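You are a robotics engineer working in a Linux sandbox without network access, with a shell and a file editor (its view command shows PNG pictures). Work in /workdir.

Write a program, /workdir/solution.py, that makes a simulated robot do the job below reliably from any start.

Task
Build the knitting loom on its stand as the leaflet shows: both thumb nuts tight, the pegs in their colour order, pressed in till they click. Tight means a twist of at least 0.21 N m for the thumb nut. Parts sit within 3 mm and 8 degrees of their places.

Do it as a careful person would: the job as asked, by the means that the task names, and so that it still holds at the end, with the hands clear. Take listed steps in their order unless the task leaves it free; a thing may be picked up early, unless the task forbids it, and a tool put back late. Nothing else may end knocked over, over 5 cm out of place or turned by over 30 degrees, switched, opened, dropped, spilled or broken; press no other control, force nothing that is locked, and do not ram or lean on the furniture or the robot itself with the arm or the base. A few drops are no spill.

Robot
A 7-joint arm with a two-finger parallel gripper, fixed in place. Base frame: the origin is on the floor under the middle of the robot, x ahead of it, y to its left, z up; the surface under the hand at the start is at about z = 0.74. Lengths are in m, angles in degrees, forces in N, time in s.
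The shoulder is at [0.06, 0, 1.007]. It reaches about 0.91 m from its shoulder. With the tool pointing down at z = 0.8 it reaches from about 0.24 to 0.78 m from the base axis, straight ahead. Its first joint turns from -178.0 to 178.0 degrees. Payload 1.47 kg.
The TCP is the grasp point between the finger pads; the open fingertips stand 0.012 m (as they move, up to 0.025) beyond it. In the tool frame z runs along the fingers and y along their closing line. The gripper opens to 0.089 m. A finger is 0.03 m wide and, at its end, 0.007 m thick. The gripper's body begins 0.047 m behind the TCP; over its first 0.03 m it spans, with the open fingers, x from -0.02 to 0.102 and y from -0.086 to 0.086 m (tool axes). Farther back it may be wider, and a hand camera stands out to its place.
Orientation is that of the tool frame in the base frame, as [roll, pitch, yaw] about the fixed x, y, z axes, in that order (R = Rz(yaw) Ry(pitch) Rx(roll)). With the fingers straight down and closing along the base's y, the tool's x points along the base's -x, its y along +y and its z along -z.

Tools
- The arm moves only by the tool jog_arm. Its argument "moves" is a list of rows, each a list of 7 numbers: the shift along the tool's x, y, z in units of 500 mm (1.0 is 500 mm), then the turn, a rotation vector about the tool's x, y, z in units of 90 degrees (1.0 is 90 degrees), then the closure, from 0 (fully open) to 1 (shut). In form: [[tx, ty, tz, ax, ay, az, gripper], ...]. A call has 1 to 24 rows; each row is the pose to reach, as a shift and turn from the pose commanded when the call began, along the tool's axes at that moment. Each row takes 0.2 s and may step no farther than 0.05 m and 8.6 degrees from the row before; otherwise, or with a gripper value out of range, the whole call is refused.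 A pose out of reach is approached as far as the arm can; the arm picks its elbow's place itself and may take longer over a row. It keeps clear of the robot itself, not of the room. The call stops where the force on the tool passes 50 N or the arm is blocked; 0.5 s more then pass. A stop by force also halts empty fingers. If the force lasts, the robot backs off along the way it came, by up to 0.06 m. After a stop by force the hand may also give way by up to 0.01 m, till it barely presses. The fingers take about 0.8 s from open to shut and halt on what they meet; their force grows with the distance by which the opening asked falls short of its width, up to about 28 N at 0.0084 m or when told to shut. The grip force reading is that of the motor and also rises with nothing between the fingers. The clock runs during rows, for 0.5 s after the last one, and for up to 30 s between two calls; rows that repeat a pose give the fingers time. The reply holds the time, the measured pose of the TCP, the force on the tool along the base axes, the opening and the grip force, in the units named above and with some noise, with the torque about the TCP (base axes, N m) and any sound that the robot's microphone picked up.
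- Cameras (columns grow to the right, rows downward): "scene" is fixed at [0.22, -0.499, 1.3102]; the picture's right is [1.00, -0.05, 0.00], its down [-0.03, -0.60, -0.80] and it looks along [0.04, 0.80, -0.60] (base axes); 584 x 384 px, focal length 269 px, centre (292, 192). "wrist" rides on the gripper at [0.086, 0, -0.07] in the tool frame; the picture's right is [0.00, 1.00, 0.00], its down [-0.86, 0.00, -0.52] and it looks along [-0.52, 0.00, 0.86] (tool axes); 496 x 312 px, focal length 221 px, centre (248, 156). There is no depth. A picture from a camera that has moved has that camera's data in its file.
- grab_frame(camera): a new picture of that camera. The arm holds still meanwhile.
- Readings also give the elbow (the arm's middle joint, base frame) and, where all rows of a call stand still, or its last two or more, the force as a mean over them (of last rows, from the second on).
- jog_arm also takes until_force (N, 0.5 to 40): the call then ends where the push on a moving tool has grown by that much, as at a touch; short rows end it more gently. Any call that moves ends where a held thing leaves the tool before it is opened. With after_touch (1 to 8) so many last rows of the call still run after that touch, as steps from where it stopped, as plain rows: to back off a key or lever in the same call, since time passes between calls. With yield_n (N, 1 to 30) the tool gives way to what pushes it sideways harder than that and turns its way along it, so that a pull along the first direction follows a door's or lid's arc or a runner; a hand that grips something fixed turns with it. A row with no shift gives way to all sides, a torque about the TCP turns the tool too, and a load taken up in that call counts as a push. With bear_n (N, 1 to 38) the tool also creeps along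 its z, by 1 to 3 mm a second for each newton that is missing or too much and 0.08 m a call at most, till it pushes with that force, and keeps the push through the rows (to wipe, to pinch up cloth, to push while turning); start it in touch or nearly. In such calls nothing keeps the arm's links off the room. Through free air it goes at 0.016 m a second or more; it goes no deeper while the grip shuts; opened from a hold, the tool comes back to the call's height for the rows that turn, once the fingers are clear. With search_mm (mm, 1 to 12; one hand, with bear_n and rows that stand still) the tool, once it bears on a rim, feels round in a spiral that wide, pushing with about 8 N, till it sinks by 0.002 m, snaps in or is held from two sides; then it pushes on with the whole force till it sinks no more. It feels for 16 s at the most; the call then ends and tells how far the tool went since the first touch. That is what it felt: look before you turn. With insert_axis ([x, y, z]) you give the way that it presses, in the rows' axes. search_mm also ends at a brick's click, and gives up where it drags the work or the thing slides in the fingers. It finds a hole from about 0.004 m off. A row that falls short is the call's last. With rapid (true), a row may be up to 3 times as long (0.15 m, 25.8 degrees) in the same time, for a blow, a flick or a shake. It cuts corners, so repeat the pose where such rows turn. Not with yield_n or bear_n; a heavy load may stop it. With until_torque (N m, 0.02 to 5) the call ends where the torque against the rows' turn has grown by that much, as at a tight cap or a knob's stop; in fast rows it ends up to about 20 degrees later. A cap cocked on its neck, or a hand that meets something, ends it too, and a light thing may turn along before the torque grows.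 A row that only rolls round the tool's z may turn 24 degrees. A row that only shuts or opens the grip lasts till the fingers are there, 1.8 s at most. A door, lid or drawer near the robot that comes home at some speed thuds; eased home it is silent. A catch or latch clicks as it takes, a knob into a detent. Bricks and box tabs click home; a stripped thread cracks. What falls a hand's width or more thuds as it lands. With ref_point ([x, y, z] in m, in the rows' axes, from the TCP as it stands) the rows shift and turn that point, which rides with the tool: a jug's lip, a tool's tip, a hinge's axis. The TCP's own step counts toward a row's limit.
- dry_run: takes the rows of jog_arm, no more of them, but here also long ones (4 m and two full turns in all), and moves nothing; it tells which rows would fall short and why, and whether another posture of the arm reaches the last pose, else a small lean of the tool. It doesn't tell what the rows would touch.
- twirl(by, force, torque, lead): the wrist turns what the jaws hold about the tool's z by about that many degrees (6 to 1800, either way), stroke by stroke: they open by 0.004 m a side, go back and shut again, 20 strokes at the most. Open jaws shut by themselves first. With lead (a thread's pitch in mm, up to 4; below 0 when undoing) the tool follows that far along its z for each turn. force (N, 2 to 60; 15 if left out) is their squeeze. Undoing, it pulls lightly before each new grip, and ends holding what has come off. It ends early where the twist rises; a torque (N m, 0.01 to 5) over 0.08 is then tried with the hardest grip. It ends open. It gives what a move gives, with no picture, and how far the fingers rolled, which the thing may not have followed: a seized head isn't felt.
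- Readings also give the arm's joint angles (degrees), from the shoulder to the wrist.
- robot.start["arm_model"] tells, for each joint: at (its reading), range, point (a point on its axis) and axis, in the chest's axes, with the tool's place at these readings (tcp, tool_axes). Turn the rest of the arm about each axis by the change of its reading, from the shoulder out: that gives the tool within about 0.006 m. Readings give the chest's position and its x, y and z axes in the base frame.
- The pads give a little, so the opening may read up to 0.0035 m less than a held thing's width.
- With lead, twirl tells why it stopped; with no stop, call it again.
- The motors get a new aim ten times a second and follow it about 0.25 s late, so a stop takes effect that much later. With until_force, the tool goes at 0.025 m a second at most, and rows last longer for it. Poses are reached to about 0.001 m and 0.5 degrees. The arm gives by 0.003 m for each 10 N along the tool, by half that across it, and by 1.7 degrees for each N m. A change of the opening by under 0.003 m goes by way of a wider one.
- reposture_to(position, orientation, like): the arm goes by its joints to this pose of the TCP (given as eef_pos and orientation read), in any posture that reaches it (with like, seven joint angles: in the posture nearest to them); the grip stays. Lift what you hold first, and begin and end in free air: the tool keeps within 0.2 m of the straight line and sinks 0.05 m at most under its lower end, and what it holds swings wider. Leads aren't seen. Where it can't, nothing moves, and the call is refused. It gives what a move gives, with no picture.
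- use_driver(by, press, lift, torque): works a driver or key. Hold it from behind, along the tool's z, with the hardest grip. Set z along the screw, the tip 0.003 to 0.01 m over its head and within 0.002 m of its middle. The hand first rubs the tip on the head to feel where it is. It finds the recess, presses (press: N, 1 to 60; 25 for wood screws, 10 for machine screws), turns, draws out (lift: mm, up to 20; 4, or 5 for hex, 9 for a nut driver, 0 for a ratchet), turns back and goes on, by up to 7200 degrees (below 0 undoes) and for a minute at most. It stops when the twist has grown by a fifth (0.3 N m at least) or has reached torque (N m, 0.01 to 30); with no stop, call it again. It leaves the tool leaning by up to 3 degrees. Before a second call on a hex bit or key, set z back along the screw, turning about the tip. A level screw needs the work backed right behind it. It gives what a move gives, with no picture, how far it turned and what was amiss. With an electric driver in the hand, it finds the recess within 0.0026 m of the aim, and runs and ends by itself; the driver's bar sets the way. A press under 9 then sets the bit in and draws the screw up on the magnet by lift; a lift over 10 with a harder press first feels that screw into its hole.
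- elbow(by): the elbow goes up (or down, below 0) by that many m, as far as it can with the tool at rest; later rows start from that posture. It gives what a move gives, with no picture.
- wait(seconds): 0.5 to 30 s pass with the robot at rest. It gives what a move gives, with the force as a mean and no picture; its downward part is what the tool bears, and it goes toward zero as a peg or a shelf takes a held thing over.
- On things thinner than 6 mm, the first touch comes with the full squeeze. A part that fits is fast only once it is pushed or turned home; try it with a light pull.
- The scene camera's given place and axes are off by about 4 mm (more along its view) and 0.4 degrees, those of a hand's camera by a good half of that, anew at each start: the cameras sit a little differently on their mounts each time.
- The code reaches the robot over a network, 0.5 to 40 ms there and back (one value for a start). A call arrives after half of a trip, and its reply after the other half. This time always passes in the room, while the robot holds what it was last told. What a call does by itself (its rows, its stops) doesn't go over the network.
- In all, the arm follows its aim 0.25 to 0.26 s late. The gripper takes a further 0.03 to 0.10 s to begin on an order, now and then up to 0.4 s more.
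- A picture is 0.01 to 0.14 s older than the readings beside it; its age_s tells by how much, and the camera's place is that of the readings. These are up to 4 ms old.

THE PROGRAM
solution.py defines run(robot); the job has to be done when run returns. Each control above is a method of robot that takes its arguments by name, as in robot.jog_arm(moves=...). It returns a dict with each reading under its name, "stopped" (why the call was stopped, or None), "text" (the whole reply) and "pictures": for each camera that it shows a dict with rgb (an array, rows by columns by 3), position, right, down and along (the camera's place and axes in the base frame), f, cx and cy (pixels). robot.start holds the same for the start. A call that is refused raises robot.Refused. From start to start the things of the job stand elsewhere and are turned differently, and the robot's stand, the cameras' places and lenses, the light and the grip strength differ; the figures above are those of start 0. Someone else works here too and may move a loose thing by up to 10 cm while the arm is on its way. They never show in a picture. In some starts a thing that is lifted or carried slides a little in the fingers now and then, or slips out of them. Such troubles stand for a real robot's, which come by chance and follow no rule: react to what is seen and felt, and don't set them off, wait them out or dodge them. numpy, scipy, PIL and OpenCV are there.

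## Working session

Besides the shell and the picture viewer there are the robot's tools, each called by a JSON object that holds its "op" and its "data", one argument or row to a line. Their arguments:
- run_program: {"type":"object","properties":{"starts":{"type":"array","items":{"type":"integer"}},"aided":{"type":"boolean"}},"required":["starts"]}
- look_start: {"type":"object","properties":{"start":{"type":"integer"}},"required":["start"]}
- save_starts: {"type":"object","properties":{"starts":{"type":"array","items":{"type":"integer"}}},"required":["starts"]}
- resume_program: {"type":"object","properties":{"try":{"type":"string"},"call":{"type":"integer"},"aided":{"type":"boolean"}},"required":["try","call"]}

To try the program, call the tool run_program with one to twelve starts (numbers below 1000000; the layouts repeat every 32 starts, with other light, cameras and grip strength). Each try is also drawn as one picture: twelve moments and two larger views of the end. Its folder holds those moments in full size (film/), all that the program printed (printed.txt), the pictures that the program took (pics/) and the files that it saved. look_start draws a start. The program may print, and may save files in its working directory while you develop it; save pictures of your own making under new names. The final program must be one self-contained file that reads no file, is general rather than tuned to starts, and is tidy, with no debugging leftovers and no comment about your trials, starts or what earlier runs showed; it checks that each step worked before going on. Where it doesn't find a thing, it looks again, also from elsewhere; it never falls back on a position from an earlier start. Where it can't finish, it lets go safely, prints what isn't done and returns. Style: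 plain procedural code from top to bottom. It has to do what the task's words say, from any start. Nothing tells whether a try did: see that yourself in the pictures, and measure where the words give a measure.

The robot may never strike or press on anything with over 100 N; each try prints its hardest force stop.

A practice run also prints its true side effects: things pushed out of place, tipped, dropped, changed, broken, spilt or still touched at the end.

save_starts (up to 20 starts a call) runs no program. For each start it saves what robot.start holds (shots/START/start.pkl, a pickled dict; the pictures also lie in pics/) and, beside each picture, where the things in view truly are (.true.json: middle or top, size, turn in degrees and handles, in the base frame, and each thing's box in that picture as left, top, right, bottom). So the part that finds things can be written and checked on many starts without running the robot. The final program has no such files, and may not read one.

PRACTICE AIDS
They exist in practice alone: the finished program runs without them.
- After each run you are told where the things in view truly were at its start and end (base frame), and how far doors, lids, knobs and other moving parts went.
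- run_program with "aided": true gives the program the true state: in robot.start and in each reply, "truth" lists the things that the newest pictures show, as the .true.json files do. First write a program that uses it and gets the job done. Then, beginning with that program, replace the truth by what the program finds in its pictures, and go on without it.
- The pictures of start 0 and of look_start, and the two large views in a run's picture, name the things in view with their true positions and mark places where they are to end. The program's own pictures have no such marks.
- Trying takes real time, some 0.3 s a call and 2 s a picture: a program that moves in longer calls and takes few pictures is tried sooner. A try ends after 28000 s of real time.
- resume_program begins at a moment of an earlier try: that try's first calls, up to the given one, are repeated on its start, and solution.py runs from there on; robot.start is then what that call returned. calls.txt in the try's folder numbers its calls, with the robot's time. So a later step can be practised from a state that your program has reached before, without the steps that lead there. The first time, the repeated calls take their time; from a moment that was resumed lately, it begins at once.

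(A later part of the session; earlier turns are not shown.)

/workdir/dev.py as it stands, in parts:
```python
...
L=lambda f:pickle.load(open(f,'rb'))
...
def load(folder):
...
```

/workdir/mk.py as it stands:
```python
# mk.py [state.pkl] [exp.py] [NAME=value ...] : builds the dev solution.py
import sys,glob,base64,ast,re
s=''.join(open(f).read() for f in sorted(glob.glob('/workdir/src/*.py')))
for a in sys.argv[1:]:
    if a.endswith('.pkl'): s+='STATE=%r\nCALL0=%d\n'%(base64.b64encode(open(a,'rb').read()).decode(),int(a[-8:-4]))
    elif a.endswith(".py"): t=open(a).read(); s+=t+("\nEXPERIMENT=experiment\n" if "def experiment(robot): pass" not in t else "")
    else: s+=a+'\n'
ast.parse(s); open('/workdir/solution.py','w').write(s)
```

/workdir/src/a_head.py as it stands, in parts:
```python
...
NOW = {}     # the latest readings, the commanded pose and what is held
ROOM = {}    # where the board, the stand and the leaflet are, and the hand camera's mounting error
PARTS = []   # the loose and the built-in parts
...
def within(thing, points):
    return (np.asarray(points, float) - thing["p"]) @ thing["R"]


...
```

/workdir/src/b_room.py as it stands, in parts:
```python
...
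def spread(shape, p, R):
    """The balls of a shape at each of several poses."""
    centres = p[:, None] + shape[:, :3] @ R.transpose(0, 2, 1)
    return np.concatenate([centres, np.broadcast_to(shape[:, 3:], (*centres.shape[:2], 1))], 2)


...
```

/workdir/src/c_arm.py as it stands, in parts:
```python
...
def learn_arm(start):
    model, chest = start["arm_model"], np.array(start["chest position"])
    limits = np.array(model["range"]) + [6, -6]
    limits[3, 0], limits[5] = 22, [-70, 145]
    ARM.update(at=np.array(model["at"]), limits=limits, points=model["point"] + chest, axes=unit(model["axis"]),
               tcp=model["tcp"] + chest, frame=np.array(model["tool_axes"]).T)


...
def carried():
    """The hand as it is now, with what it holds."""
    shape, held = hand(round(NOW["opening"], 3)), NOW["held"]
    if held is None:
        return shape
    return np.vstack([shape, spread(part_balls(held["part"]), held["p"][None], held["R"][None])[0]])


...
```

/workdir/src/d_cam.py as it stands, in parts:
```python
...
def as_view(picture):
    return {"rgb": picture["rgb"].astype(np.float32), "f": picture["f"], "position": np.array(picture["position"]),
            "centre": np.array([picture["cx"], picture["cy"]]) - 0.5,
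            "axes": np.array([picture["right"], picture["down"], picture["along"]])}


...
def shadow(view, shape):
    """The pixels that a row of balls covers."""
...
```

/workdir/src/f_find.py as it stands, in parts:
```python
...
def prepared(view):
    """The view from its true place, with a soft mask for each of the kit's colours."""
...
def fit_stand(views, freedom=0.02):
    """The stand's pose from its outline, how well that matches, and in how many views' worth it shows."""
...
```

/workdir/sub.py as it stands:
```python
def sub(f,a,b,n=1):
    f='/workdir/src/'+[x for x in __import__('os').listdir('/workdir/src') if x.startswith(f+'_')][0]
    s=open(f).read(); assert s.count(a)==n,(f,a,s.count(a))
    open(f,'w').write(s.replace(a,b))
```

```bash
cd /workdir && cat src/i_do.py src/j_run.py src/z_dev.py
```

```text
# ---------------------------------------------------------------- handling

def swing(a, b):
    """The least turn that takes direction a to b."""
    return turn(unit(np.cross(a, b)), angle(a, b))


def confirm(robot, part):
    """Checks in a new picture that a part is still in its place, and refines that place."""
    view = take_picture(robot)
    review([view])
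    if part["kind"] == "ring":
        fitted, count = fit_holes(part, [view], np.array([0.003, 0.003, 0.0003, 0.003, 0.003, 0.03]))
        there = count >= 3 and agreement(fitted, windows(fitted, [view], others_than(part)))[0] > 0.7
    else:
        seen = windows(part, [view], others_than(part))
        fitted = fit_outline(part, seen, [0.001, 0.001, 1e-5, 1e-4, 1e-4, 0.03], (2.5, 1.2, 0.7, 0.7))
        match, shown = agreement(fitted, seen)
        log("confirm", desc(part), (middle(fitted) - middle(part)) * 1000, angle(fitted["R"][:, 2], part["R"][:, 2]), match, shown) #dev
        there, fitted = (match > 0.5, fitted) if shown > 0.3 else (True, part)
    shift = middle(fitted) - middle(part)
    if not there or np.linalg.norm(shift) > 0.003 or angle(fitted["R"][:, 2], part["R"][:, 2]) > 8:
        forget(part)
    if not all_known() and len(PARTS) < NOW["known"]:
        NOW["doubting"] = [view]
        raise Trouble("a part is no longer where it was")
    if not part.get("entry"):
        part["p"] = part["p"] + shift / 2


def in_hand():
    """The held part's pose in the base frame."""
    held = NOW["held"]
    return dict(held["part"], p=NOW["p"] + NOW["R"] @ held["p"], R=NOW["R"] @ held["R"])


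def check_grip():
    held = NOW["held"]
    if not held["width"] - 0.0045 < NOW["opening"] < held["span"] + 0.002:
        raise Trouble(f"the {held['part']['kind']} isn't in the grip")


def take(robot, part, stance):
    """Grips a part and lifts it."""
    hold, way = stance["hold"], stance["way"]
    set_opening(robot, stance["opening"])
    approach(robot, stance)
    planned = middle(part)
    confirm(robot, part)
    p = stance["p"] + middle(part) - planned
    if stance["opening"] - hold["span"] < WIDE_GAP - 0.001:
        servo(robot, p + way)
    if not move(robot, NOW["aim"] + p + 0.003 * unit(way) - stance["p"] - way, until_force=6):
        st("blocked") #dev
        move(robot, p + way, stance["R"])
        ROOM["failed"].append((stance["p"], stance["R"]))
        lose(part, f"the fingers were stopped on the way to a {part['kind']}")
    move(robot, NOW["aim"] - 0.003 * unit(way), step=0.001, until_force=6)
    servo(robot, p)
    st("at", p) #dev
    set_opening(robot, 0.0)
    st("shut", p) #dev
    tool = {"p": NOW["p"], "R": NOW["R"]}
    centre, R = within(tool, middle(part)), hold["R"]
    if part["kind"] != "ring":
        axis = part["R"][:, 2] @ tool["R"]
        axis = axis * np.sign(axis @ R[:, 2])
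        R = R if hold["span"] == LENGTH[part["kind"]] else swing(R[:, 2], axis * [1, 0, 1]) @ R
    centre[1] = middle(dict(hold, kind=part["kind"]))[1]
    NOW["held"] = dict(hold, part=part, R=R, p=centre - middle({"kind": part["kind"], "p": 0, "R": R}))
    check_grip()
    move(robot, NOW["aim"] + way, step=0.02)
    check_grip()


def see_held(view, floor=None):
    """Corrects the held part's pose from a picture; floor is the height of what it stands on, if it does."""
    held, tool = NOW["held"], {"p": NOW["p"], "R": NOW["R"]}
    part = dict(held["part"], p=held["p"], R=held["R"])
    view = dict(view, position=within(tool, view["position"]), axes=view["axes"] @ tool["R"], open=np.ones_like(view["open"]))
    if part["kind"] == "ring":
        fitted, count = fit_holes(part, [view], np.array([0.003, 0.001, 0.003, 0.02, 0.05, 0.03]))
        good = count >= 4
    else:
        behind = [dict(other, p=within(tool, other["p"]), R=tool["R"].T @ other["R"])
                  for other in fixtures() + PARTS if other is not held["part"]]
        level = {"p": within(tool, np.r_[NOW["p"][:2], floor or 0]), "R": tool["R"].T}
        floors = [solid(level, [0, 0, -0.1], [0.3, 0.3, 0.1])] if floor else []
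        seen = windows(part, [view], behind)
        fitted = fit_outline(part, seen, [0.0005, 0.0003, 0.0005, 0.01, 0.01, 0.01], (2.5, 2.5, 1.2, 0.7, 0.7), floors)
        count = agreement(part, seen)[0], *agreement(fitted, seen)
        good = count[1] > 0.6 and count[2] > 0.4
    log("held", count, (fitted["p"] - part["p"]) * 1000, angle(fitted["R"][:, 2], part["R"][:, 2])) #dev
    if good and (part["kind"] == "ring" or floor):
        held.update(p=fitted["p"], R=fitted["R"])


def pose_for(goal, R):
    """The tool's pose, with axes near R, that puts the held part at a goal."""
    held = NOW["held"]
    if goal["kind"] == "ring":
        R = max(symmetries(goal) @ held["R"].T, key=lambda axes: np.trace(axes.T @ R))
    else:
        R = swing(R @ held["R"][:, 2], goal["R"][:, 2] * np.sign(goal["R"][:, 2] @ R @ held["R"][:, 2])) @ R
    return middle(goal) - R @ middle(dict(held, kind=goal["kind"])), R


def hover_over(robot, goal):
    """Carries the held part over a goal and looks at both. Gives the stance and the goal as it is now."""
    for attempt in range(3):
        stance = leaving(goal, [NOW["held"]], obstacles(NOW["held"]["part"]))[0]
        if "hold" not in stance:
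            raise Trouble(f"the {goal['kind']} can't be put there in this grip")
        approach(robot, stance)
        view = take_picture(robot)
        check_grip()
        see_held(view)
        if not goal["built"]:
            return stance, goal
        stand, match, shown = fit_stand([view], 0.001)
        off = np.linalg.norm(placed(stand, within(ROOM["stand"], goal["p"])) - goal["p"])
        log("hover stand", off * 1000, match, shown) #dev
        if attempt > 0 or shown < 0.1 or (match > 0.8 and off < 0.003):
            if goal["kind"] == "peg":
                track_ring([view], 0.001)
            return stance, loom_places(goal["kind"], goal["colour"])[goal["number"]]
        locate_loom(robot)
        goal = loom_places(goal["kind"], goal["colour"])[goal["number"]]


def above(goal):
    """How far the held part is over its seat."""
    return middle(in_hand())[2] - middle(goal)[2]


def enter(robot, goal, axes):
    """Lowers the held part onto its rod or into its hole, feeling and looking for the way if it stands on the rim.

    Tells whether it went in at once and came to bear there."""
    entry, pressed = goal["entry"], goal["built"] and goal["kind"] == "peg"
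    enough = entry - (0.003 if pressed else 0.0045)
    for _ in range(5):
        p, R = pose_for(goal, axes)
        p, smooth = p + (entry + 0.003) * UP, False
        if move(robot, p, R, until_force=5):
            servo(robot, p)
            st("over", p) #dev
            free = move(robot, NOW["aim"] - 0.011 * UP, step=0.001, until_force=6 if pressed else 4)
            smooth = (not free or NOW["reply"]["ft_force"][2] > 3) and above(goal) < enough
            st("down", p, entry - above(goal)) #dev
            for limit in (np.inf, entry - 0.001):
                if enough < above(goal) < limit:
                    feel_down(robot)
                    st("feel", p, entry - above(goal)) #dev
        check_grip()
        if above(goal) < enough:
            return smooth
        see_held(take_picture(robot), goal["p"][2] + entry)
        move(robot, NOW["aim"] + 0.007 * UP)
    raise Trouble(f"the {goal['kind']} doesn't go in")


def lower(robot, goal, rest):
    """Lets the held part down till it bears, which it should do that far over its seat."""
    for _ in range(6):
        if above(goal) - rest > 0.006:
            move(robot, NOW["aim"] - (above(goal) - rest - 0.004) * UP, until_force=6)
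        free = move(robot, NOW["aim"] - np.clip(above(goal) - rest + 0.003, 0.002, 0.01) * UP, step=0.001, until_force=4)
        st("lower", pose_for(goal, NOW["R"])[0], above(goal) - rest) #dev
        check_grip()
        if above(goal) - rest < (0.001 if free else 0.007) or not (free or goal["entry"]):
            return
        if not free:
            feel_down(robot)
            st("feel", pose_for(goal, NOW["R"])[0], above(goal) - rest) #dev
    raise Trouble(f"the {goal['kind']} sticks on its way down")


def push_on(robot):
    """Pushes a little farther if the hand doesn't yet bear firmly on a peg."""
    force = NOW["reply"]["ft_force"][2]
    if force < 11:
        move(robot, NOW["aim"] - 0.003 * UP, step=0.001, until_force=15 - force)
        st("more") #dev


def ease_off(robot):
    force = NOW["reply"]["ft_force"][2]
    if force > 5:
        move(robot, NOW["aim"] + 0.0002 * force * UP)


def insert_peg(robot, goal, stance):
    """Presses the held peg into its hole. Where that is in doubt, it must withstand a light pull."""
    NOW["clicked"] = False
    smooth = enter(robot, goal, stance["R"])
    if not stance.get("cramped"):
        move(robot, NOW["aim"] - (above(goal) + 0.007) * UP, step=0.001, until_force=15)
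        st("press", None, above(goal)) #dev
        push_on(robot)
    ease_off(robot)
    if not (NOW["clicked"] or smooth) and move(robot, NOW["aim"] + 0.012 * UP, step=0.001, until_force=4):
        raise Trouble("the peg doesn't take hold in its hole")


def put(robot, goal):
    """Brings the held part to a goal, lets go of it there and lifts the hand."""
    part = NOW["held"]["part"]
    stance, goal = hover_over(robot, goal)
    top, pressed = NOW["aim"][2], goal["built"] and goal["kind"] == "peg"
    try:
        if pressed:
            insert_peg(robot, goal, stance)
        else:
            if goal["entry"]:
                enter(robot, goal, stance["R"])
            else:
                p, R = pose_for(goal, stance["R"])
                move(robot, p + 0.005 * UP, R, until_force=5)
            lower(robot, goal, THREAD_LENGTH if goal["built"] and goal["kind"] == "nut" else 0)
            ease_off(robot)
        part.update({key: goal[key] for key in ("p", "R", "built", "entry")}, fast=pressed and NOW["clicked"], turned=0)
        set_opening(robot, stance["opening"])
        st("open") #dev
        NOW["held"] = None
        if goal["built"]:
            ROOM["failed"] = []
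    finally:
        move(robot, np.r_[NOW["aim"][:2], top], step=0.03)
    if not goal["entry"]:
        forget(part)
        search(robot, middle(goal))


def push(robot, shove):
    """Shoves a part along, and finds it again."""
    part, way, gone = shove["part"], unit(shove["shift"]), 0.0
    set_opening(robot, shove["opening"])
    approach(robot, shove)
    confirm(robot, part)
    move(robot, shove["p"] + 0.3 * shove["way"], until_force=5)
    servo(robot, shove["p"] + 0.3 * shove["way"])
    if move(robot, NOW["aim"] - 0.3 * shove["way"], step=0.003, until_force=5):
        servo(robot, shove["p"])
        st("plough", shove["p"]) #dev
        move(robot, NOW["aim"] + shove["shift"], step=0.004, until_force=7)
        st("pushed", shove["p"] + shove["shift"]) #dev
        gone = (NOW["p"] - shove["p"]) @ way
        move(robot, NOW["aim"] - 0.003 * way)
    move(robot, NOW["aim"] + shove["way"])
    ROOM["failed"].append((shove["p"], shove["R"]))
    forget(part)
    search(robot, middle(part) + gone * way)
    if gone < 0.005:
        raise Trouble(f"a {part['kind']} can't be pushed")


def come_over(robot, part, options, opening):
    """Brings the fingers over a built-in part and checks that it is there. Gives the tool's place for a hold."""
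    locate_loom(robot)
    stance = min(stances(dict(part, rise=0.02), options, obstacles(part), NARROW_GAP),
                 key=lambda stance: stance["cost"] + abs(stance.get("hold", {}).get("lean", 0)))
    if "hold" not in stance:
        raise Trouble(f"the {part['kind']} on the loom is out of reach")
    set_opening(robot, opening)
    approach(robot, stance)
    match, shown = agreement(part, windows(part, [take_picture(robot)], others_than(part)))
    log("come over", stance["hold"]["lean"], match, shown) #dev
    if match < 0.4 and shown > 0.3:
        lose(part, f"a {part['kind']} isn't where it was put")
    return stance["p"]


def press_home(robot, peg):
    """Presses on the head of a peg that stands in its hole, with a fingertip, till it clicks."""
    tip, lift = np.array([0, 0.0035, reach_of_tips(0)]), 0.009
    leaned = [(lean, turn([0, 1, 0], 180 + lean)) for lean in (0, 12, -12, 22, -22)]
    options = [{"p": tip - (LENGTH["peg"] + lift) * R[:, 2], "R": R, "width": 0, "span": 0, "lean": lean} for lean, R in leaned]
    p, NOW["clicked"] = come_over(robot, peg, options, 0.0), False
    if move(robot, p, until_force=6):
        servo(robot, p)
    left = lift
    for _ in range(4):
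        limit = max(30 - NOW["reply"]["ft_force"][2], 5)
        free = move(robot, NOW["aim"] - (max(left, 0) + 0.005) * UP, step=0.001, until_force=limit)
        st("thumb", p - lift * UP) #dev
        left = NOW["p"][2] - p[2] + lift
        peg["fast"] = NOW["clicked"] or (not free and abs(left + 0.001) < 0.0013)  # It may have clicked before.
        if peg["fast"] or left < -0.003:
            break
    if NOW["clicked"]:
        push_on(robot)
    move(robot, NOW["aim"] + 0.04 * UP)
    if not peg["fast"]:
        peg["built"] = False
        raise Trouble("the peg doesn't click in")


def tighten(robot, nut):
    """Runs a nut down its thread until the twist is there."""
    seat, hold = loom_places("nut", "yellow")[0]["p"][2], holds("nut")[0]
    nut["p"] = np.r_[nut["p"][:2], seat + max(THREAD_LENGTH - nut["turned"] / 360000 * THREAD_PITCH, 0)]
    p = come_over(robot, nut, [hold], hold["span"] + LEAVE_GAP)
    if move(robot, p, until_force=6):
        servo(robot, p)
        for _ in range(4):
            reply = note(robot.twirl(by=900, lead=THREAD_PITCH, torque=NUT_TORQUE, force=30))
            st("twirl", p) #dev
            NOW["grip"] = 1 - NOW["opening"] / FULL_OPENING
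            nut["turned"] += abs(float(reply["fingers rolled"]))
            if "rose to the torque" in reply["text"] and nut["turned"] > 1400:
                nut.update(fast=True, p=np.r_[nut["p"][:2], seat])
                break
    move(robot, NOW["aim"] + 0.025 * UP - 0.001 * outward(nut["p"]))
    if not nut["fast"]:
        raise Trouble("the nut doesn't come tight")


def set_down(robot):
    """Lowers what the hand holds straight down till it bears, lets go and lifts the hand. Gives the place."""
    where, top = middle(in_hand()), max(NOW["aim"][2], ROOM["board"]["p"][2] + 0.1)
    if NOW["opening"] > 0.004:
        move(robot, NOW["aim"] - (where[2] - ROOM["board"]["p"][2]) * UP, until_force=4)
    set_opening(robot, NOW["held"]["span"] + LEAVE_GAP)
    forget(NOW["held"]["part"])
    NOW["held"] = None
    move(robot, np.r_[NOW["aim"][:2], top])
    return np.r_[where[:2], floor_under(where[None])[0] + 0.01]


def empty_hand(robot):
    """Puts down whatever the hand still holds, and looks for it if it is lost."""
    if NOW["held"] and NOW["opening"] > 0.004:
        move(robot, NOW["aim"] + 0.03 * UP)
        for goal in rest_places(NOW["held"]["part"], steady=False):
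            try:
                check_grip()
                return put(robot, goal)
            except Trouble:
                if NOW["held"] is None:
                    return
    if NOW["held"]:
        search(robot, set_down(robot))


# ---------------------------------------------------------------- the job

def amid_frame(part):
    """What stands around a part by the time it is needed, loose parts aside."""
    count = {"sleeve": 0, "ring": 1}.get(part["kind"], 3)
    frame = [place for step in STEPS[:count] for place in vacant(*step)]
    return obstacles(*loose()) + [body for place in frame for body in part_solids(place)]


def plan_clearing():
    """A move that must be made before the frame goes up: off the stand, or out of a corner. None if there is none."""
    stand = furniture()[3]
    for part in loose():
        later = amid_frame(part)
        on_stand = distance(stand, middle(part)[None] * [1, 1, 0] + stand["p"][2] * UP)[0] < 0
        if not on_stand and (part.get("free") is part["p"] or can_take(part, later, WIDE_GAP)
                             or can_take(part, later, NARROW_GAP, True)):
            part["free"] = part["p"]
            continue
        move = plan_aside(part, balls([stand["p"]], 0.01)[None]) or plan_freeing(part, obstacles(*loose()) if on_stand else later)
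        if move:
            return move


def plan_step(kind, colour):
    parts = loose(kind, colour)
    move = plan(parts, vacant(kind, colour))
    for part in parts:
        move = move or plan_freeing(part, obstacles(*loose()))
    return move


def fasten(robot):
    """Tightens a nut, or presses home a peg, that is on the loom but not yet fast. Tells whether there was one."""
    for part in PARTS:
        if part["built"] and part["kind"] in ("nut", "peg") and not part["fast"]:
            (tighten if part["kind"] == "nut" else press_home)(robot, part)
            return True
    return False


def inspect(views, kinds):
    """Checks that the views show the built-in parts of some kinds in their places."""
    for part in [part for part in PARTS if part["built"] and part["kind"] in kinds]:
        match, shown = agreement(part, windows(part, views, others_than(part)))
        log("inspect", desc(part), match, shown) #dev
        if match < LEAST_MATCH[part["kind"]] and shown > 0.5:
            lose(part, f"a {part['kind']} isn't in its place on the loom")


def advance(robot, kind, colour):
    """Makes the next move of a step of the leaflet."""
    if not loose(kind, colour):
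        search(robot, None)
        if not loose(kind, colour):
            raise GiveUp(f"a {colour} {kind} is nowhere to be found")
    move = plan_clearing() if len(vacant(*STEPS[0])) == 2 else None
    if move is None and (kind != "peg" or len(vacant("peg", COLOURS[0])) == 4):
        inspect(locate_loom(robot), ("sleeve", "ring"))
    move = move or plan_step(kind, colour)
    if move is None:
        ROOM["failed"] = []
        for part in loose(kind, colour):
            forget(part)
            search(robot, middle(part))
        raise Trouble(f"there is no way to grip a {colour} {kind}")
    logmove(move) #dev
    NOW.update(known=len(PARTS), target=middle(move["part"]))
    if "shift" in move:
        push(robot, move)
    else:
        take(robot, move["part"], move["take"])
        put(robot, move["goal"])


def build(robot):
    """Works through the leaflet. After a mishap it empties the hand, looks for what is lost and goes on."""
    troubles, upset = 0, False
    for _ in range(150):
        dump(robot); limits(troubles) #dev
        try:
            if upset:
                empty_hand(robot)
                if len(PARTS) < NOW["known"]:
                    search(robot, NOW["target"])
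                upset = False
            if fasten(robot):
                continue
            step = next((step for step in STEPS if vacant(*step)), None)
            if step is None:
                views = locate_loom(robot) + close_look(robot, placed(ROOM["stand"], [0, 0, 0.11]))
                return inspect(views, ("nut", "peg"))
            advance(robot, *step)
        except Trouble as trouble:
            log("TROUBLE", trouble) #dev
            print("Mishap:", trouble)
            troubles, upset = troubles + 1, True
            if troubles > 25:
                break
    raise GiveUp("too much went wrong")


def withdraw(robot):
    """Sets down anything still in the hand, and lifts the hand clear."""
    if NOW["held"]:
        set_down(robot)
    move(robot, NOW["aim"] + 0.05 * UP - 0.02 * outward(NOW["aim"]), until_force=8)


def report():
    if "plan" not in ROOM:
        print("Not done: the loom, as a whole.")
        return
    for kind, colour in STEPS:
        built = [part for part in PARTS if part["built"] and (part["kind"], part["colour"]) == (kind, colour)]
        left = len(vacant(kind, colour)) + sum(kind in ("nut", "peg") and not part["fast"] for part in built)
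        if left:
            print(f"Not done: {left} x {colour} {kind}.")


def run(robot):
    robot = Rec(robot) #dev
    learn_arm(robot.start)
    NOW.update(held=None, grip=0.0, known=0, target=None)
    ROOM["failed"] = []
    note(robot.start)
    try:
        begin(robot) #dev survey(robot)
        build(robot)
        print("The loom is built.")
    except (Trouble, GiveUp, robot.Refused) as trouble:
        print("Stopped:", trouble)
        report()
    withdraw(robot)




import pickle, time, os
np.set_printoptions(suppress=True,linewidth=200,precision=4,legacy='1.25')
T0=time.time()
def fmt(a):
    if isinstance(a,np.ndarray): return str(a.round(4 if np.abs(a).max()<1.2 and a.size==3 and np.abs(a).min()>0.74 else 2))
    if isinstance(a,(float,np.floating)): return f'{a:.2f}'
    if isinstance(a,tuple): return '('+' '.join(map(fmt,a))+')'
    return str(a)
def log(*a):
    with open('log.txt','a') as f: print(f"{NOW['reply']['time_s']:.0f}s c{Rec.calls} a{Rec.n-1}",*map(fmt,a),file=f)
def desc(p):
    b=within(ROOM['board'],middle(p)); return f"{p['colour'][0]}{p['kind']}({b[0]:.3f},{b[1]:.3f},{b[2]:.3f} t{angle(p['R'][:,2],UP):.0f} az{bearing(p['R'][:,2]@ROOM['board']['R']):.0f})"
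def st(tag,p=None,d=None):
    r=NOW['reply']; extra=[l[:150] for l in r['text'].split('\n') if l.split(':')[0] not in('time_s','eef_pos','orientation','ft_force','moment','gripper_width','grip_force','joint angles','elbow','chest position','chest axes','mean force') and 'joints allow' not in l and 'truth' not in l]
    log(' ',tag,'' if p is None else ((NOW['p']-p)*1000).round(1),'' if d is None else f'd={d*1000:.1f}','F',r['ft_force'],'M',r['moment'],'w',f"{r['gripper_width']*1000:.1f}",*extra)
def logmove(m):
    if 'shift' in m: log('PUSH',desc(m['part']),m['shift']@ROOM['board']['R']*1000,round(angle(m['R'][:,2],-UP)),f'real {time.time()-T0:.0f}')
    else: h=m['take']['hold']; log('MOVE',desc(m['part']),'lean',h['lean'],'w',round(h['width']*1000),'open',round(m['take']['opening']*1000),'->',desc(m['goal']),'built' if m['goal']['built'] else 'rest',round(m['cost']),f'real {time.time()-T0:.0f}')
def dump(robot):
    pickle.dump((ARM,ROOM,PARTS,{k:v for k,v in NOW.items() if k not in('reply','doubting')}),open(f's{Rec.calls:04d}.pkl','wb'))
class Rec:
    n=0; calls=0
    def __init__(s,r): s.r=r; s.start=r.start; s.Refused=r.Refused; pickle.dump(r.start,open('start.pkl','wb'))
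    def __getattr__(s,k):
        def call(**a):
            Rec.calls+=1; r=getattr(s.r,k)(**a)
            if k=='grab_frame' and a['camera']=='wrist':
                pickle.dump({'c':r['pictures']['wrist'],'truth':r.get('truth'),'now':{k:NOW[k] for k in('p','R','q','opening','held')},'parts':PARTS,'room':ROOM},open(f'a{Rec.n:02d}.pkl','wb')); Rec.n+=1
            return r
        return call
STATE=None; MAXREAL=2400; MAXTROUBLE=3; EXPERIMENT=None
def begin(robot):
    if STATE is None: survey(robot)
    else:
        import base64
        A,R_,P,N=pickle.loads(base64.b64decode(STATE)); ARM.update(A); ROOM.update(R_); PARTS[:]=P; NOW.update(N); note(robot.start,(NOW['aim'],NOW['aim axes'])); Rec.calls=CALL0
    if EXPERIMENT:
        EXPERIMENT(robot); raise GiveUp('experiment over')
def limits(troubles):
    if time.time()-T0>MAXREAL: raise GiveUp('dev time limit')
    if troubles>MAXTROUBLE: raise GiveUp('dev trouble limit')
```

```bash
cd /workdir && cat dev.py; cat t42.py; cat t16.py; cat t17.py; cat t28.py; cat t23.py; ls runs | tail -8; ls runs/036* | head -30
```

```text
import sys,pickle,glob,time,json
import numpy as np, cv2
np.set_printoptions(suppress=True,linewidth=200,precision=4)
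for f in sorted(glob.glob('/workdir/src/[a-y]_*.py')): exec(compile(open(f).read(),f,'exec'))
L=lambda f:pickle.load(open(f,'rb'))
def bgr(a): return np.clip(a,0,255).astype(np.uint8)[...,::-1].copy()
def tile(ims,cols,name='/workdir/v/a.png',s=1):
    ims=list(ims)
    while len(ims)%cols: ims.append(ims[0]*0)
    o=np.vstack([np.hstack(ims[k:k+cols]) for k in range(0,len(ims),cols)])
    cv2.imwrite(name,o if s==1 else cv2.resize(o,None,fx=s,fy=s,interpolation=cv2.INTER_AREA if s<1 else cv2.INTER_CUBIC))
def load(folder):
    st=L(folder+'/start.pkl'); learn_arm(st); sc=as_view(st['pictures']['scene']); s=find_stand_roughly(sc); PARTS.clear()
    ROOM.clear(); ROOM.update({'stand':s,'board':{'p':placed(s,[0,-0.05,-STAND_TOP]),'R':s['R']},'scene camera':sc['position'],'mount':np.zeros(6)}); ROOM['page']=page_at(-0.012,0.183,0,0.02)
    NOW.update(held=None); views=[]; T={}
    for f in sorted(glob.glob(folder+'/a*.pkl')):
        d=L(f); NOW.update(d['now']); v=as_view(d['c']); v['open']=1-shadow(v,spread(carried(),NOW['p'][None],NOW['R'][None])[0]).astype(np.float32); views.append(v)
        for t in d['truth'] or []:
            T[t['name'],tuple(np.round(t['centre'],3))]=t
    out=[]
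    for t in T.values():
        if not any(o['name']==t['name'] and np.linalg.norm(np.subtract(o['centre'],t['centre']))<.005 for o in out): out.append(t)
    return views,out
SETS=sorted(glob.glob('/workdir/runs/016_start*'))
CLEAN=sorted(glob.glob('/workdir/runs/017_start*'))
def ready(f):
    V,T=load(f); r=calibrate(V); return [remounted(v,ROOM['mount']) for v in V],T,r
def tpose(t):
    n=t['name']; kind='peg' if 'peg' in n else 'nut' if 'nut' in n else 'sleeve' if 'sleeve' in n else 'ring' if 'ring' in n else None
    return kind,(n.split()[0] if kind=='peg' else 'yellow' if kind=='nut' else 'wood')
def compare(T,verbose=False):
    out=[];E=[]
    for t in T:
        kind,col=tpose(t)
        if kind is None: continue
        c=[p for p in PARTS if p['kind']==kind and p['colour']==col]
        p=min(c,key=lambda p:np.linalg.norm(middle(p)-t['centre']),default=None)
        if p is None or np.linalg.norm(middle(p)-t['centre'])>.01: out.append(f'MISS {col} {kind} {t["centre"]} {t["tilt"]}'); continue
        e=(middle(p)-t['centre'])*1000; tl=angle(p['R'][:,2],UP); dt=tl-t['tilt']
        if kind=='sleeve': dt=min(tl,180-tl)-min(t['tilt'],180-t['tilt'])
        E.append([*e,dt])
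        if verbose or np.abs(e).max()>2.6 or abs(dt)>4: out.append(f'{col} {kind} e{e.round(1)} tilt {tl:.0f}/{t["tilt"]}'+(f' yaw {(bearing(p["R"][:,0])-t["yaw"]+90)%180-90:.1f}' if kind=='ring' else ''))
    return out,np.array(E)
def full(f):
    V,T=load(f); calibrate(V); balance_white(V); return [prepared(v) for v in V],T
def overlay(v,things,s=2):
    im=cv2.resize(bgr(v['rgb']),None,fx=s,fy=s,interpolation=cv2.INTER_CUBIC); v2=dict(v,f=v['f']*s,centre=(v['centre']+.5)*s-.5)
    for t in things:
        m=(silhouette(v2,t,(0,0),im.shape[1::-1])>.5).astype(np.uint8)
        cv2.drawContours(im,cv2.findContours(cv2.dilate(m,np.ones((3,3))),cv2.RETR_LIST,cv2.CHAIN_APPROX_NONE)[0],-1,(0,255,0),1)
    return im
def crops(V,P,things,colour,n=4,half=.03,px=200):
    vs=[v for v in V if shows(v,np.array([P]))[0]]; vs.sort(key=lambda v:np.linalg.norm(v['position']-P)); out=[]
    for v in vs[:n]:
        k=px/(2*half*v['f']/((P-v['position'])@v['axes'][2])); c=project(v,P)
        M=np.array([[k,0,px/2-k*c[0]],[0,k,px/2-k*c[1]]]); w=lambda x:cv2.warpAffine(x,M,(px,px),flags=cv2.INTER_CUBIC)
        im=bgr(w(v['rgb'])); m=bgr(np.dstack([w(v['masks'][colour])*255]*3)); v2=dict(v,f=v['f']*k,centre=M@[*v['centre'],1])
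        for t in things:
            s=(silhouette(v2,t,(0,0),(px,px))>.5).astype(np.uint8)
            cv2.drawContours(m,cv2.findContours(s,cv2.RETR_LIST,cv2.CHAIN_APPROX_NONE)[0],-1,(0,0,255),1)
        out+=[im,m]
    return out+[np.zeros((px,px,3),np.uint8)]*(2*n-len(out))
def cached(f):
    import os; g=f+'/found.pkl'; V,T=full(f)
    if os.path.exists(g): PARTS[:]=L(g)
    else: find_ring(V,.021); find_parts(V); pickle.dump(PARTS,open(g,'wb'))
    return V,T
from dev import *
for f in sorted(glob.glob('runs/03[56]_start*')):
    S=sorted(glob.glob(f+'/s[0-9]*.pkl')); a=L(S[0])[1]['stand']; out=[]; last=a
    for s in S:
        A,R_,P,N=L(s); b=R_['stand']
        if np.linalg.norm(b['p']-last['p'])>.0015 or abs(bearing(b['R'][:,0]@last['R']))>.7: out.append(f"n{sum(p['built'] for p in P)}:{within(a,b['p'])[:2].round(4)*1000}/{bearing(b['R'][:,0]@a['R']):.1f}"); last=b
    print(f[-3:],*out)
exec(open('dev.py').read())
def setup(n):
    A,R_,P,N=L(f'lay/{n}.pkl'); ARM.update(A); ROOM.clear(); ROOM.update(R_); PARTS[:]=P; NOW.update(N)
def desc(p):
    b=within(ROOM['board'],middle(p)); return f"{p['colour'][0]}{p['kind']}({b[0]:.3f},{b[1]:.3f},{b[2]:.3f} r{np.linalg.norm((p['p']-ARM['points'][0])[:2]):.2f} t{angle(p['R'][:,2],UP):.0f} az{bearing(p['R'][:,2]@ROOM['board']['R']):.0f})"
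def why(p):
    H=holds(p['kind']); f=lambda b:min(s['cost'] for s in stances(p,H,b,.005))<np.inf
    return ':'+('T' if f(obstacles(p)) else '-')+('N' if f(obstacles(*loose())) else '-')+('L' if f(obstacles(*PARTS)) else '-')
STEPS=[('sleeve','wood'),('ring','wood'),('nut','yellow'),('peg','pink'),('peg','teal'),('peg','yellow')]
if __name__=='__main__':
  for n in map(int,sys.argv[1:]):
    setup(n); t0=time.time(); out=[]; bad=[]
    for kind,col in STEPS:
        for k in range(14):
            goals=[g for g in loom_places(kind,col) if not any(p['built'] and np.linalg.norm(p['p']-g['p'])<.005 and p['kind']==kind for p in PARTS)]
            if not goals or not loose(kind,col): break
            m=plan(loose(kind,col),goals)
            if m is None:
                for p,g in zip(loose(kind,col),goals): bad.append(desc(p)+why(p)); p.update(p=g['p'],R=g['R'],built=True)
                break
            g=m['goal']; h=m['take']['hold']
            out.append(f"{kind[0]}{h['lean']}{'e' if h['width']>.04 or (kind=='nut' and h['width']<.02) else ''}{'n' if m['take']['opening']-h['span']<.007 else ''}"+('' if g['built'] else '>R' if g['entry'] else '>S'))
            m['part'].update(p=g['p'],R=g['R'],built=g['built'])
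    print(n,f'{time.time()-t0:.0f}s',' '.join(o for o in out if o!='p0'),'BAD' if bad else '',*bad,flush=True)
exec(open('t16.py').read().split("if __name__")[0])
for n in map(int,sys.argv[1:]):
    setup(n); t0=time.time()
    frame=[b for k,c in STEPS[:3] for g in loom_places(k,c) for b in part_solids(g)]
    for p in loose():
      for it in range(4):
        later=obstacles(*PARTS)+(frame if p['kind'] not in('ring','sleeve') else [])
        if can_take(p,later,WIDE_GAP) or can_take(p,later,NARROW_GAP,True): break
        t=time.time(); m=plan_freeing(p,later)
        if m is None: print(n,desc(p),'NONE'); break
        if 'shift' in m:
            print(n,desc(p),'push',m['part'] is p,(m['shift']@ROOM['board']['R']).round(3),'lean',round(angle(m['R'][:,2],-UP)),within(ROOM['board'],m['p']).round(3),round(m['cost']),f'{time.time()-t:.0f}s',flush=True); break
        print(n,desc(p),'aside',desc(m['part']),desc(m['goal']),f'{time.time()-t:.0f}s'); m['part'].update(p=m['goal']['p'],R=m['goal']['R'])
from dev import *
import re
def view_of(f):
    d=L(f); ROOM.clear(); ROOM.update(d['room']); PARTS[:]=d['parts']; NOW.update(d['now'])
    v=as_view(d['c']); v['tool']={'p':NOW['p'],'R':NOW['R']}; v['open']=1-shadow(v,spread(carried(),NOW['p'][None],NOW['R'][None])[0]).astype(np.float32); return prepared(v)
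if __name__=='__main__':
  for f in sorted(glob.glob('runs/027_start*')):
    learn_arm(L(f+'/start.pkl')); n=0
    for a in re.findall(r' a(\d+) stand ',open(f+'/log.txt').read()):
        a=int(a); V=[view_of(f'{f}/a{k:02d}.pkl') for k in (a-1,a)]
        B=[p for p in PARTS if p['built'] and p['kind'] in('sleeve','ring')]
        if len(B)<2 or n>1: continue
        n+=1; out=[]
        for p in B:
            m=agreement(p,windows(p,V,others_than(p))); w=[]
            for d in turn(UP,[0,90,180,270])[:,:,0]*(.014 if p['kind']=='sleeve' else .018):
                q=dict(p,p=p['p']+d); w.append(agreement(q,windows(q,V,others_than(p)))[0])
            out.append(f"{p['kind']} {m[0]:.2f}/{m[1]:.2f} off<{max(w):.2f}")
        print(f[-3:],a,' | '.join(out))
from dev import *
def state(f):
    A,R_,P,N=L(f); ARM.update(A); ROOM.clear(); ROOM.update(R_); PARTS[:]=P; NOW.update(N)
if __name__=='__main__':
    state('runs/023_start64/s0388.pkl'); m=plan_step('peg','pink'); NOW['opening']=m['take']['opening']
    print(NOW['q']); 
    for q in route(m['take']['q']): print(q.round(0),forward(q[None])[0],forward(q[None])[1][0][:,2])
    state('runs/023_start64/s0361.pkl'); m=plan_step('peg','pink'); NOW['opening']=.014; NOW['q']=m['take']['q']; NOW['held']=dict(m['take']['hold'],part=m['part'])
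    s=stances(m['goal'],[NOW['held']],obstacles(m['part']),LEAVE_GAP)[0]
    print(NOW['q']); 
    for q in route(s['q']): print(q.round(0),forward(q[None])[0],forward(q[None])[1][0][:,2])
    print(ARM['limits'].T)
036_start218
036_start219
036_start221
036_start229
036_start236
036_start249
036_start254
x17_start46
runs/036_start194:
a00.pkl
a01.pkl
a02.pkl
a03.pkl
a04.pkl
a05.pkl
a06.pkl
a07.pkl
a08.pkl
a09.pkl
a10.pkl
a11.pkl
a12.pkl
a13.pkl
a14.pkl
a15.pkl
a16.pkl
a17.pkl
a18.pkl
a19.pkl
a20.pkl
a21.pkl
a22.pkl
a23.pkl
a24.pkl
a25.pkl
a26.pkl
a27.pkl
a28.pkl
```

```bash
cd /workdir && export OMP_NUM_THREADS=1 && cat > t45.py <<'E'
from dev import *
for f in sorted(glob.glob('runs/03[56]_start*')):
    V,T=load(f) if 0 else (None,None)
    st=L(f+'/start.pkl'); learn_arm(st)
    A,R_,P,N=L(sorted(glob.glob(f+'/s[0-9]*.pkl'))[0])
    views=[]
    for g in sorted(glob.glob(f+'/a??.pkl'))[:11]:
        d=L(g); NOW.update(d['now']); ROOM.clear(); ROOM.update(R_); PARTS.clear()
        v=as_view(d['c']); v['tool']={'p':NOW['p'],'R':NOW['R']}; v['open']=1-shadow(v,spread(carried(),NOW['p'][None],NOW['R'][None])[0]).astype(np.float32); views.append(prepared(v))
    ROOM['stand']=L(f+'/a00.pkl')['room']['stand']; out=[]
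    for k in range(3):
        s,m,sh=fit_stand(views); ROOM['stand']=s; out.append(f"{within(ROOM['board'],s['p']).round(4)*1000} {m:.2f}")
    print(f[-3:],round(ROOM['board']['p'][2],4),*out,flush=True)
E
python3 t45.py
```

```text
169 0.7401 [ 2.5 50.2 26.4] 0.97 [ 2.3 50.2 26.4] 0.97 [ 2.4 50.  26.4] 0.97
194 0.7396 [ 1.9 49.7 26.9] 0.97 [ 1.9 49.7 26.9] 0.97 [ 1.9 49.7 26.9] 0.97
195 0.74 [ 1.7 49.9 26.5] 0.98 [ 1.7 49.9 26.5] 0.98 [ 1.7 49.9 26.5] 0.98
200 0.7396 [ 2.  50.2 26.9] 0.97 [ 1.9 50.3 26.9] 0.97 [ 1.9 50.1 26.9] 0.97
201 0.7401 [ 1.8 50.4 26.4] 0.97 [ 1.7 50.4 26.4] 0.97 [ 1.8 50.4 26.4] 0.97
207 0.74 [15.1 45.7 26.5] 0.93 [ 2.4 49.7 26.5] 0.97 [ 2.4 49.8 26.5] 0.97
208 0.74 [ 2.1 50.1 26.5] 0.98 [ 2.  50.1 26.5] 0.98 [ 2.  50.1 26.5] 0.98
209 0.7402 [ 1.6 50.2 26.3] 0.97 [ 1.7 50.2 26.3] 0.97 [ 1.7 50.2 26.3] 0.97
210 0.7397 [ 2.  50.1 26.8] 0.97 [ 2.  50.1 26.8] 0.97 [ 2.  50.1 26.8] 0.97
211 0.7399 [ 2.3 50.2 26.6] 0.98 [ 2.3 50.2 26.6] 0.98 [ 2.3 50.2 26.6] 0.98
212 0.7402 [ 2.4 50.6 26.3] 0.97 [ 2.6 50.7 26.3] 0.97 [ 2.5 50.7 26.3] 0.97
213 0.7401 [ 1.7 50.2 26.4] 0.96 [ 1.7 50.2 26.4] 0.96 [ 1.8 50.1 26.4] 0.97
194 0.7397 [ 1.9 49.6 26.8] 0.97 [ 1.9 49.6 26.8] 0.97 [ 1.9 49.6 26.8] 0.97
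195 0.7399 [ 1.7 49.7 26.6] 0.98 [ 1.7 49.7 26.6] 0.98 [ 1.7 49.7 26.6] 0.98
214 0.7397 [ 1.3 49.9 26.8] 0.97 [ 1.3 50.  26.8] 0.97 [ 1.3 50.  26.8] 0.97
215 0.7399 [ 1.7 49.9 26.6] 0.98 [ 1.6 50.  26.6] 0.98 [ 1.7 49.9 26.6] 0.98
216 0.7401 [ 1.9 50.3 26.4] 0.98 [ 1.9 50.2 26.4] 0.98 [ 1.8 50.3 26.4] 0.98
218 0.7402 [ 3.5 50.2 26.3] 0.98 [ 3.5 50.2 26.3] 0.98 [ 3.5 50.2 26.3] 0.98
219 0.7399 [ 2.9 47.3 26.6] 0.97 [ 2.4 50.2 26.6] 0.98 [ 2.4 50.2 26.6] 0.98
221 0.7402 [ 3.5 49.4 26.3] 0.97 [ 3.2 50.1 26.3] 0.98 [ 3.3 50.1 26.3] 0.98
229 0.7399 [ 2.2 49.9 26.6] 0.98 [ 2.2 50.3 26.6] 0.98 [ 2.2 50.2 26.6] 0.98
236 0.7398 [ 1.9 49.8 26.7] 0.98 [ 2.  50.1 26.7] 0.98 [ 2.  50.1 26.7] 0.98
249 0.74 [ 0.5 50.3 26.5] 0.98 [ 0.5 50.3 26.5] 0.98 [ 0.7 50.3 26.5] 0.98
254 0.74 [ 1.8 50.3 26.5] 0.98 [ 1.8 50.4 26.5] 0.98 [ 1.7 50.3 26.5] 0.98
```

```bash
cd /workdir && export OMP_NUM_THREADS=1 && python3 - <<'E'
from sub import sub
sub('g','''    stand, match, _ = fit_stand(views)
    if match > 0.8:
        ROOM["stand"] = stand
''','''    for _ in range(2):
        stand, match, _ = fit_stand(views)
        if match > 0.8:
            ROOM["stand"] = stand
''')
E
(python3 t17.py 0 1 2 3 4 5 6 7 8 9 10 11 > o1.txt 2>&1 &); python3 t17.py 12 13 14 15 16 17 18 19 25 26 27 29 > o2.txt 2>&1; sleep 20; cat o1.txt o2.txt; pgrep -f t17
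```

```text
1 tpeg(0.270,0.067,0.016 r0.63 t89 az19) push True [ 0.033 -0.     0.   ] lean 0 [0.227 0.067 0.041] 51 4s
4 tpeg(0.154,-0.009,0.017 r0.47 t91 az116) push True [-0.    -0.044  0.   ] lean 15 [0.152 0.028 0.042] 58 6s
5 tpeg(0.211,-0.040,0.016 r0.48 t84 az-176) push True [-0.069 -0.     0.   ] lean 8 [ 0.257 -0.044  0.041] 66 10s
6 ypeg(0.231,-0.044,0.016 r0.64 t88 az-151) push True [-0.092 -0.     0.   ] lean 8 [ 0.276 -0.044  0.041] 81 3s
7 ypeg(0.270,0.007,0.016 r0.56 t85 az28) push True [0.044 0.    0.   ] lean 8 [0.232 0.007 0.041] 57 5s
9 ppeg(0.150,-0.011,0.016 r0.53 t88 az109) push True [ 0.    -0.025  0.   ] lean 15 [0.151 0.027 0.042] 45 10s
11 ppeg(0.234,0.069,0.016 r0.64 t88 az-166) push True [0.053 0.    0.   ] lean 8 [0.193 0.067 0.041] 64 8s
12 ypeg(0.194,0.065,0.016 r0.68 t90 az-14) push True [ 0.013 -0.013  0.   ] lean 8 [0.156 0.082 0.043] 68 48s
15 ppeg(0.251,-0.043,0.016 r0.46 t88 az172) push True [0.063 0.    0.   ] lean 8 [ 0.21  -0.044  0.041] 70 5s
15 ypeg(0.266,0.005,0.016 r0.49 t90 az11) push True [0.034 0.    0.   ] lean 8 [0.225 0.007 0.041] 52 8s
16 ypeg(0.214,0.064,0.016 r0.62 t86 az176) push True [-0.038  0.003  0.   ] lean 0 [0.258 0.064 0.041] 52 4s
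17 tpeg(0.167,0.010,0.016 r0.62 t86 az139) push True [-0.039  0.     0.   ] lean 8 [0.209 0.007 0.041] 49 41s
26 ypeg(0.239,-0.050,0.016 r0.50 t86 az-174) push True [ 0.053 -0.     0.   ] lean 8 [ 0.198 -0.05   0.041] 64 6s
29 ppeg(0.252,-0.101,0.016 r0.39 t86 az159) push True [ 0.054 -0.     0.   ] lean 8 [ 0.211 -0.096  0.043] 86 15s
```

```bash
cd /workdir && python3 mk.py MAXREAL=7000 MAXTROUBLE=10
```

```text
(no output)
```

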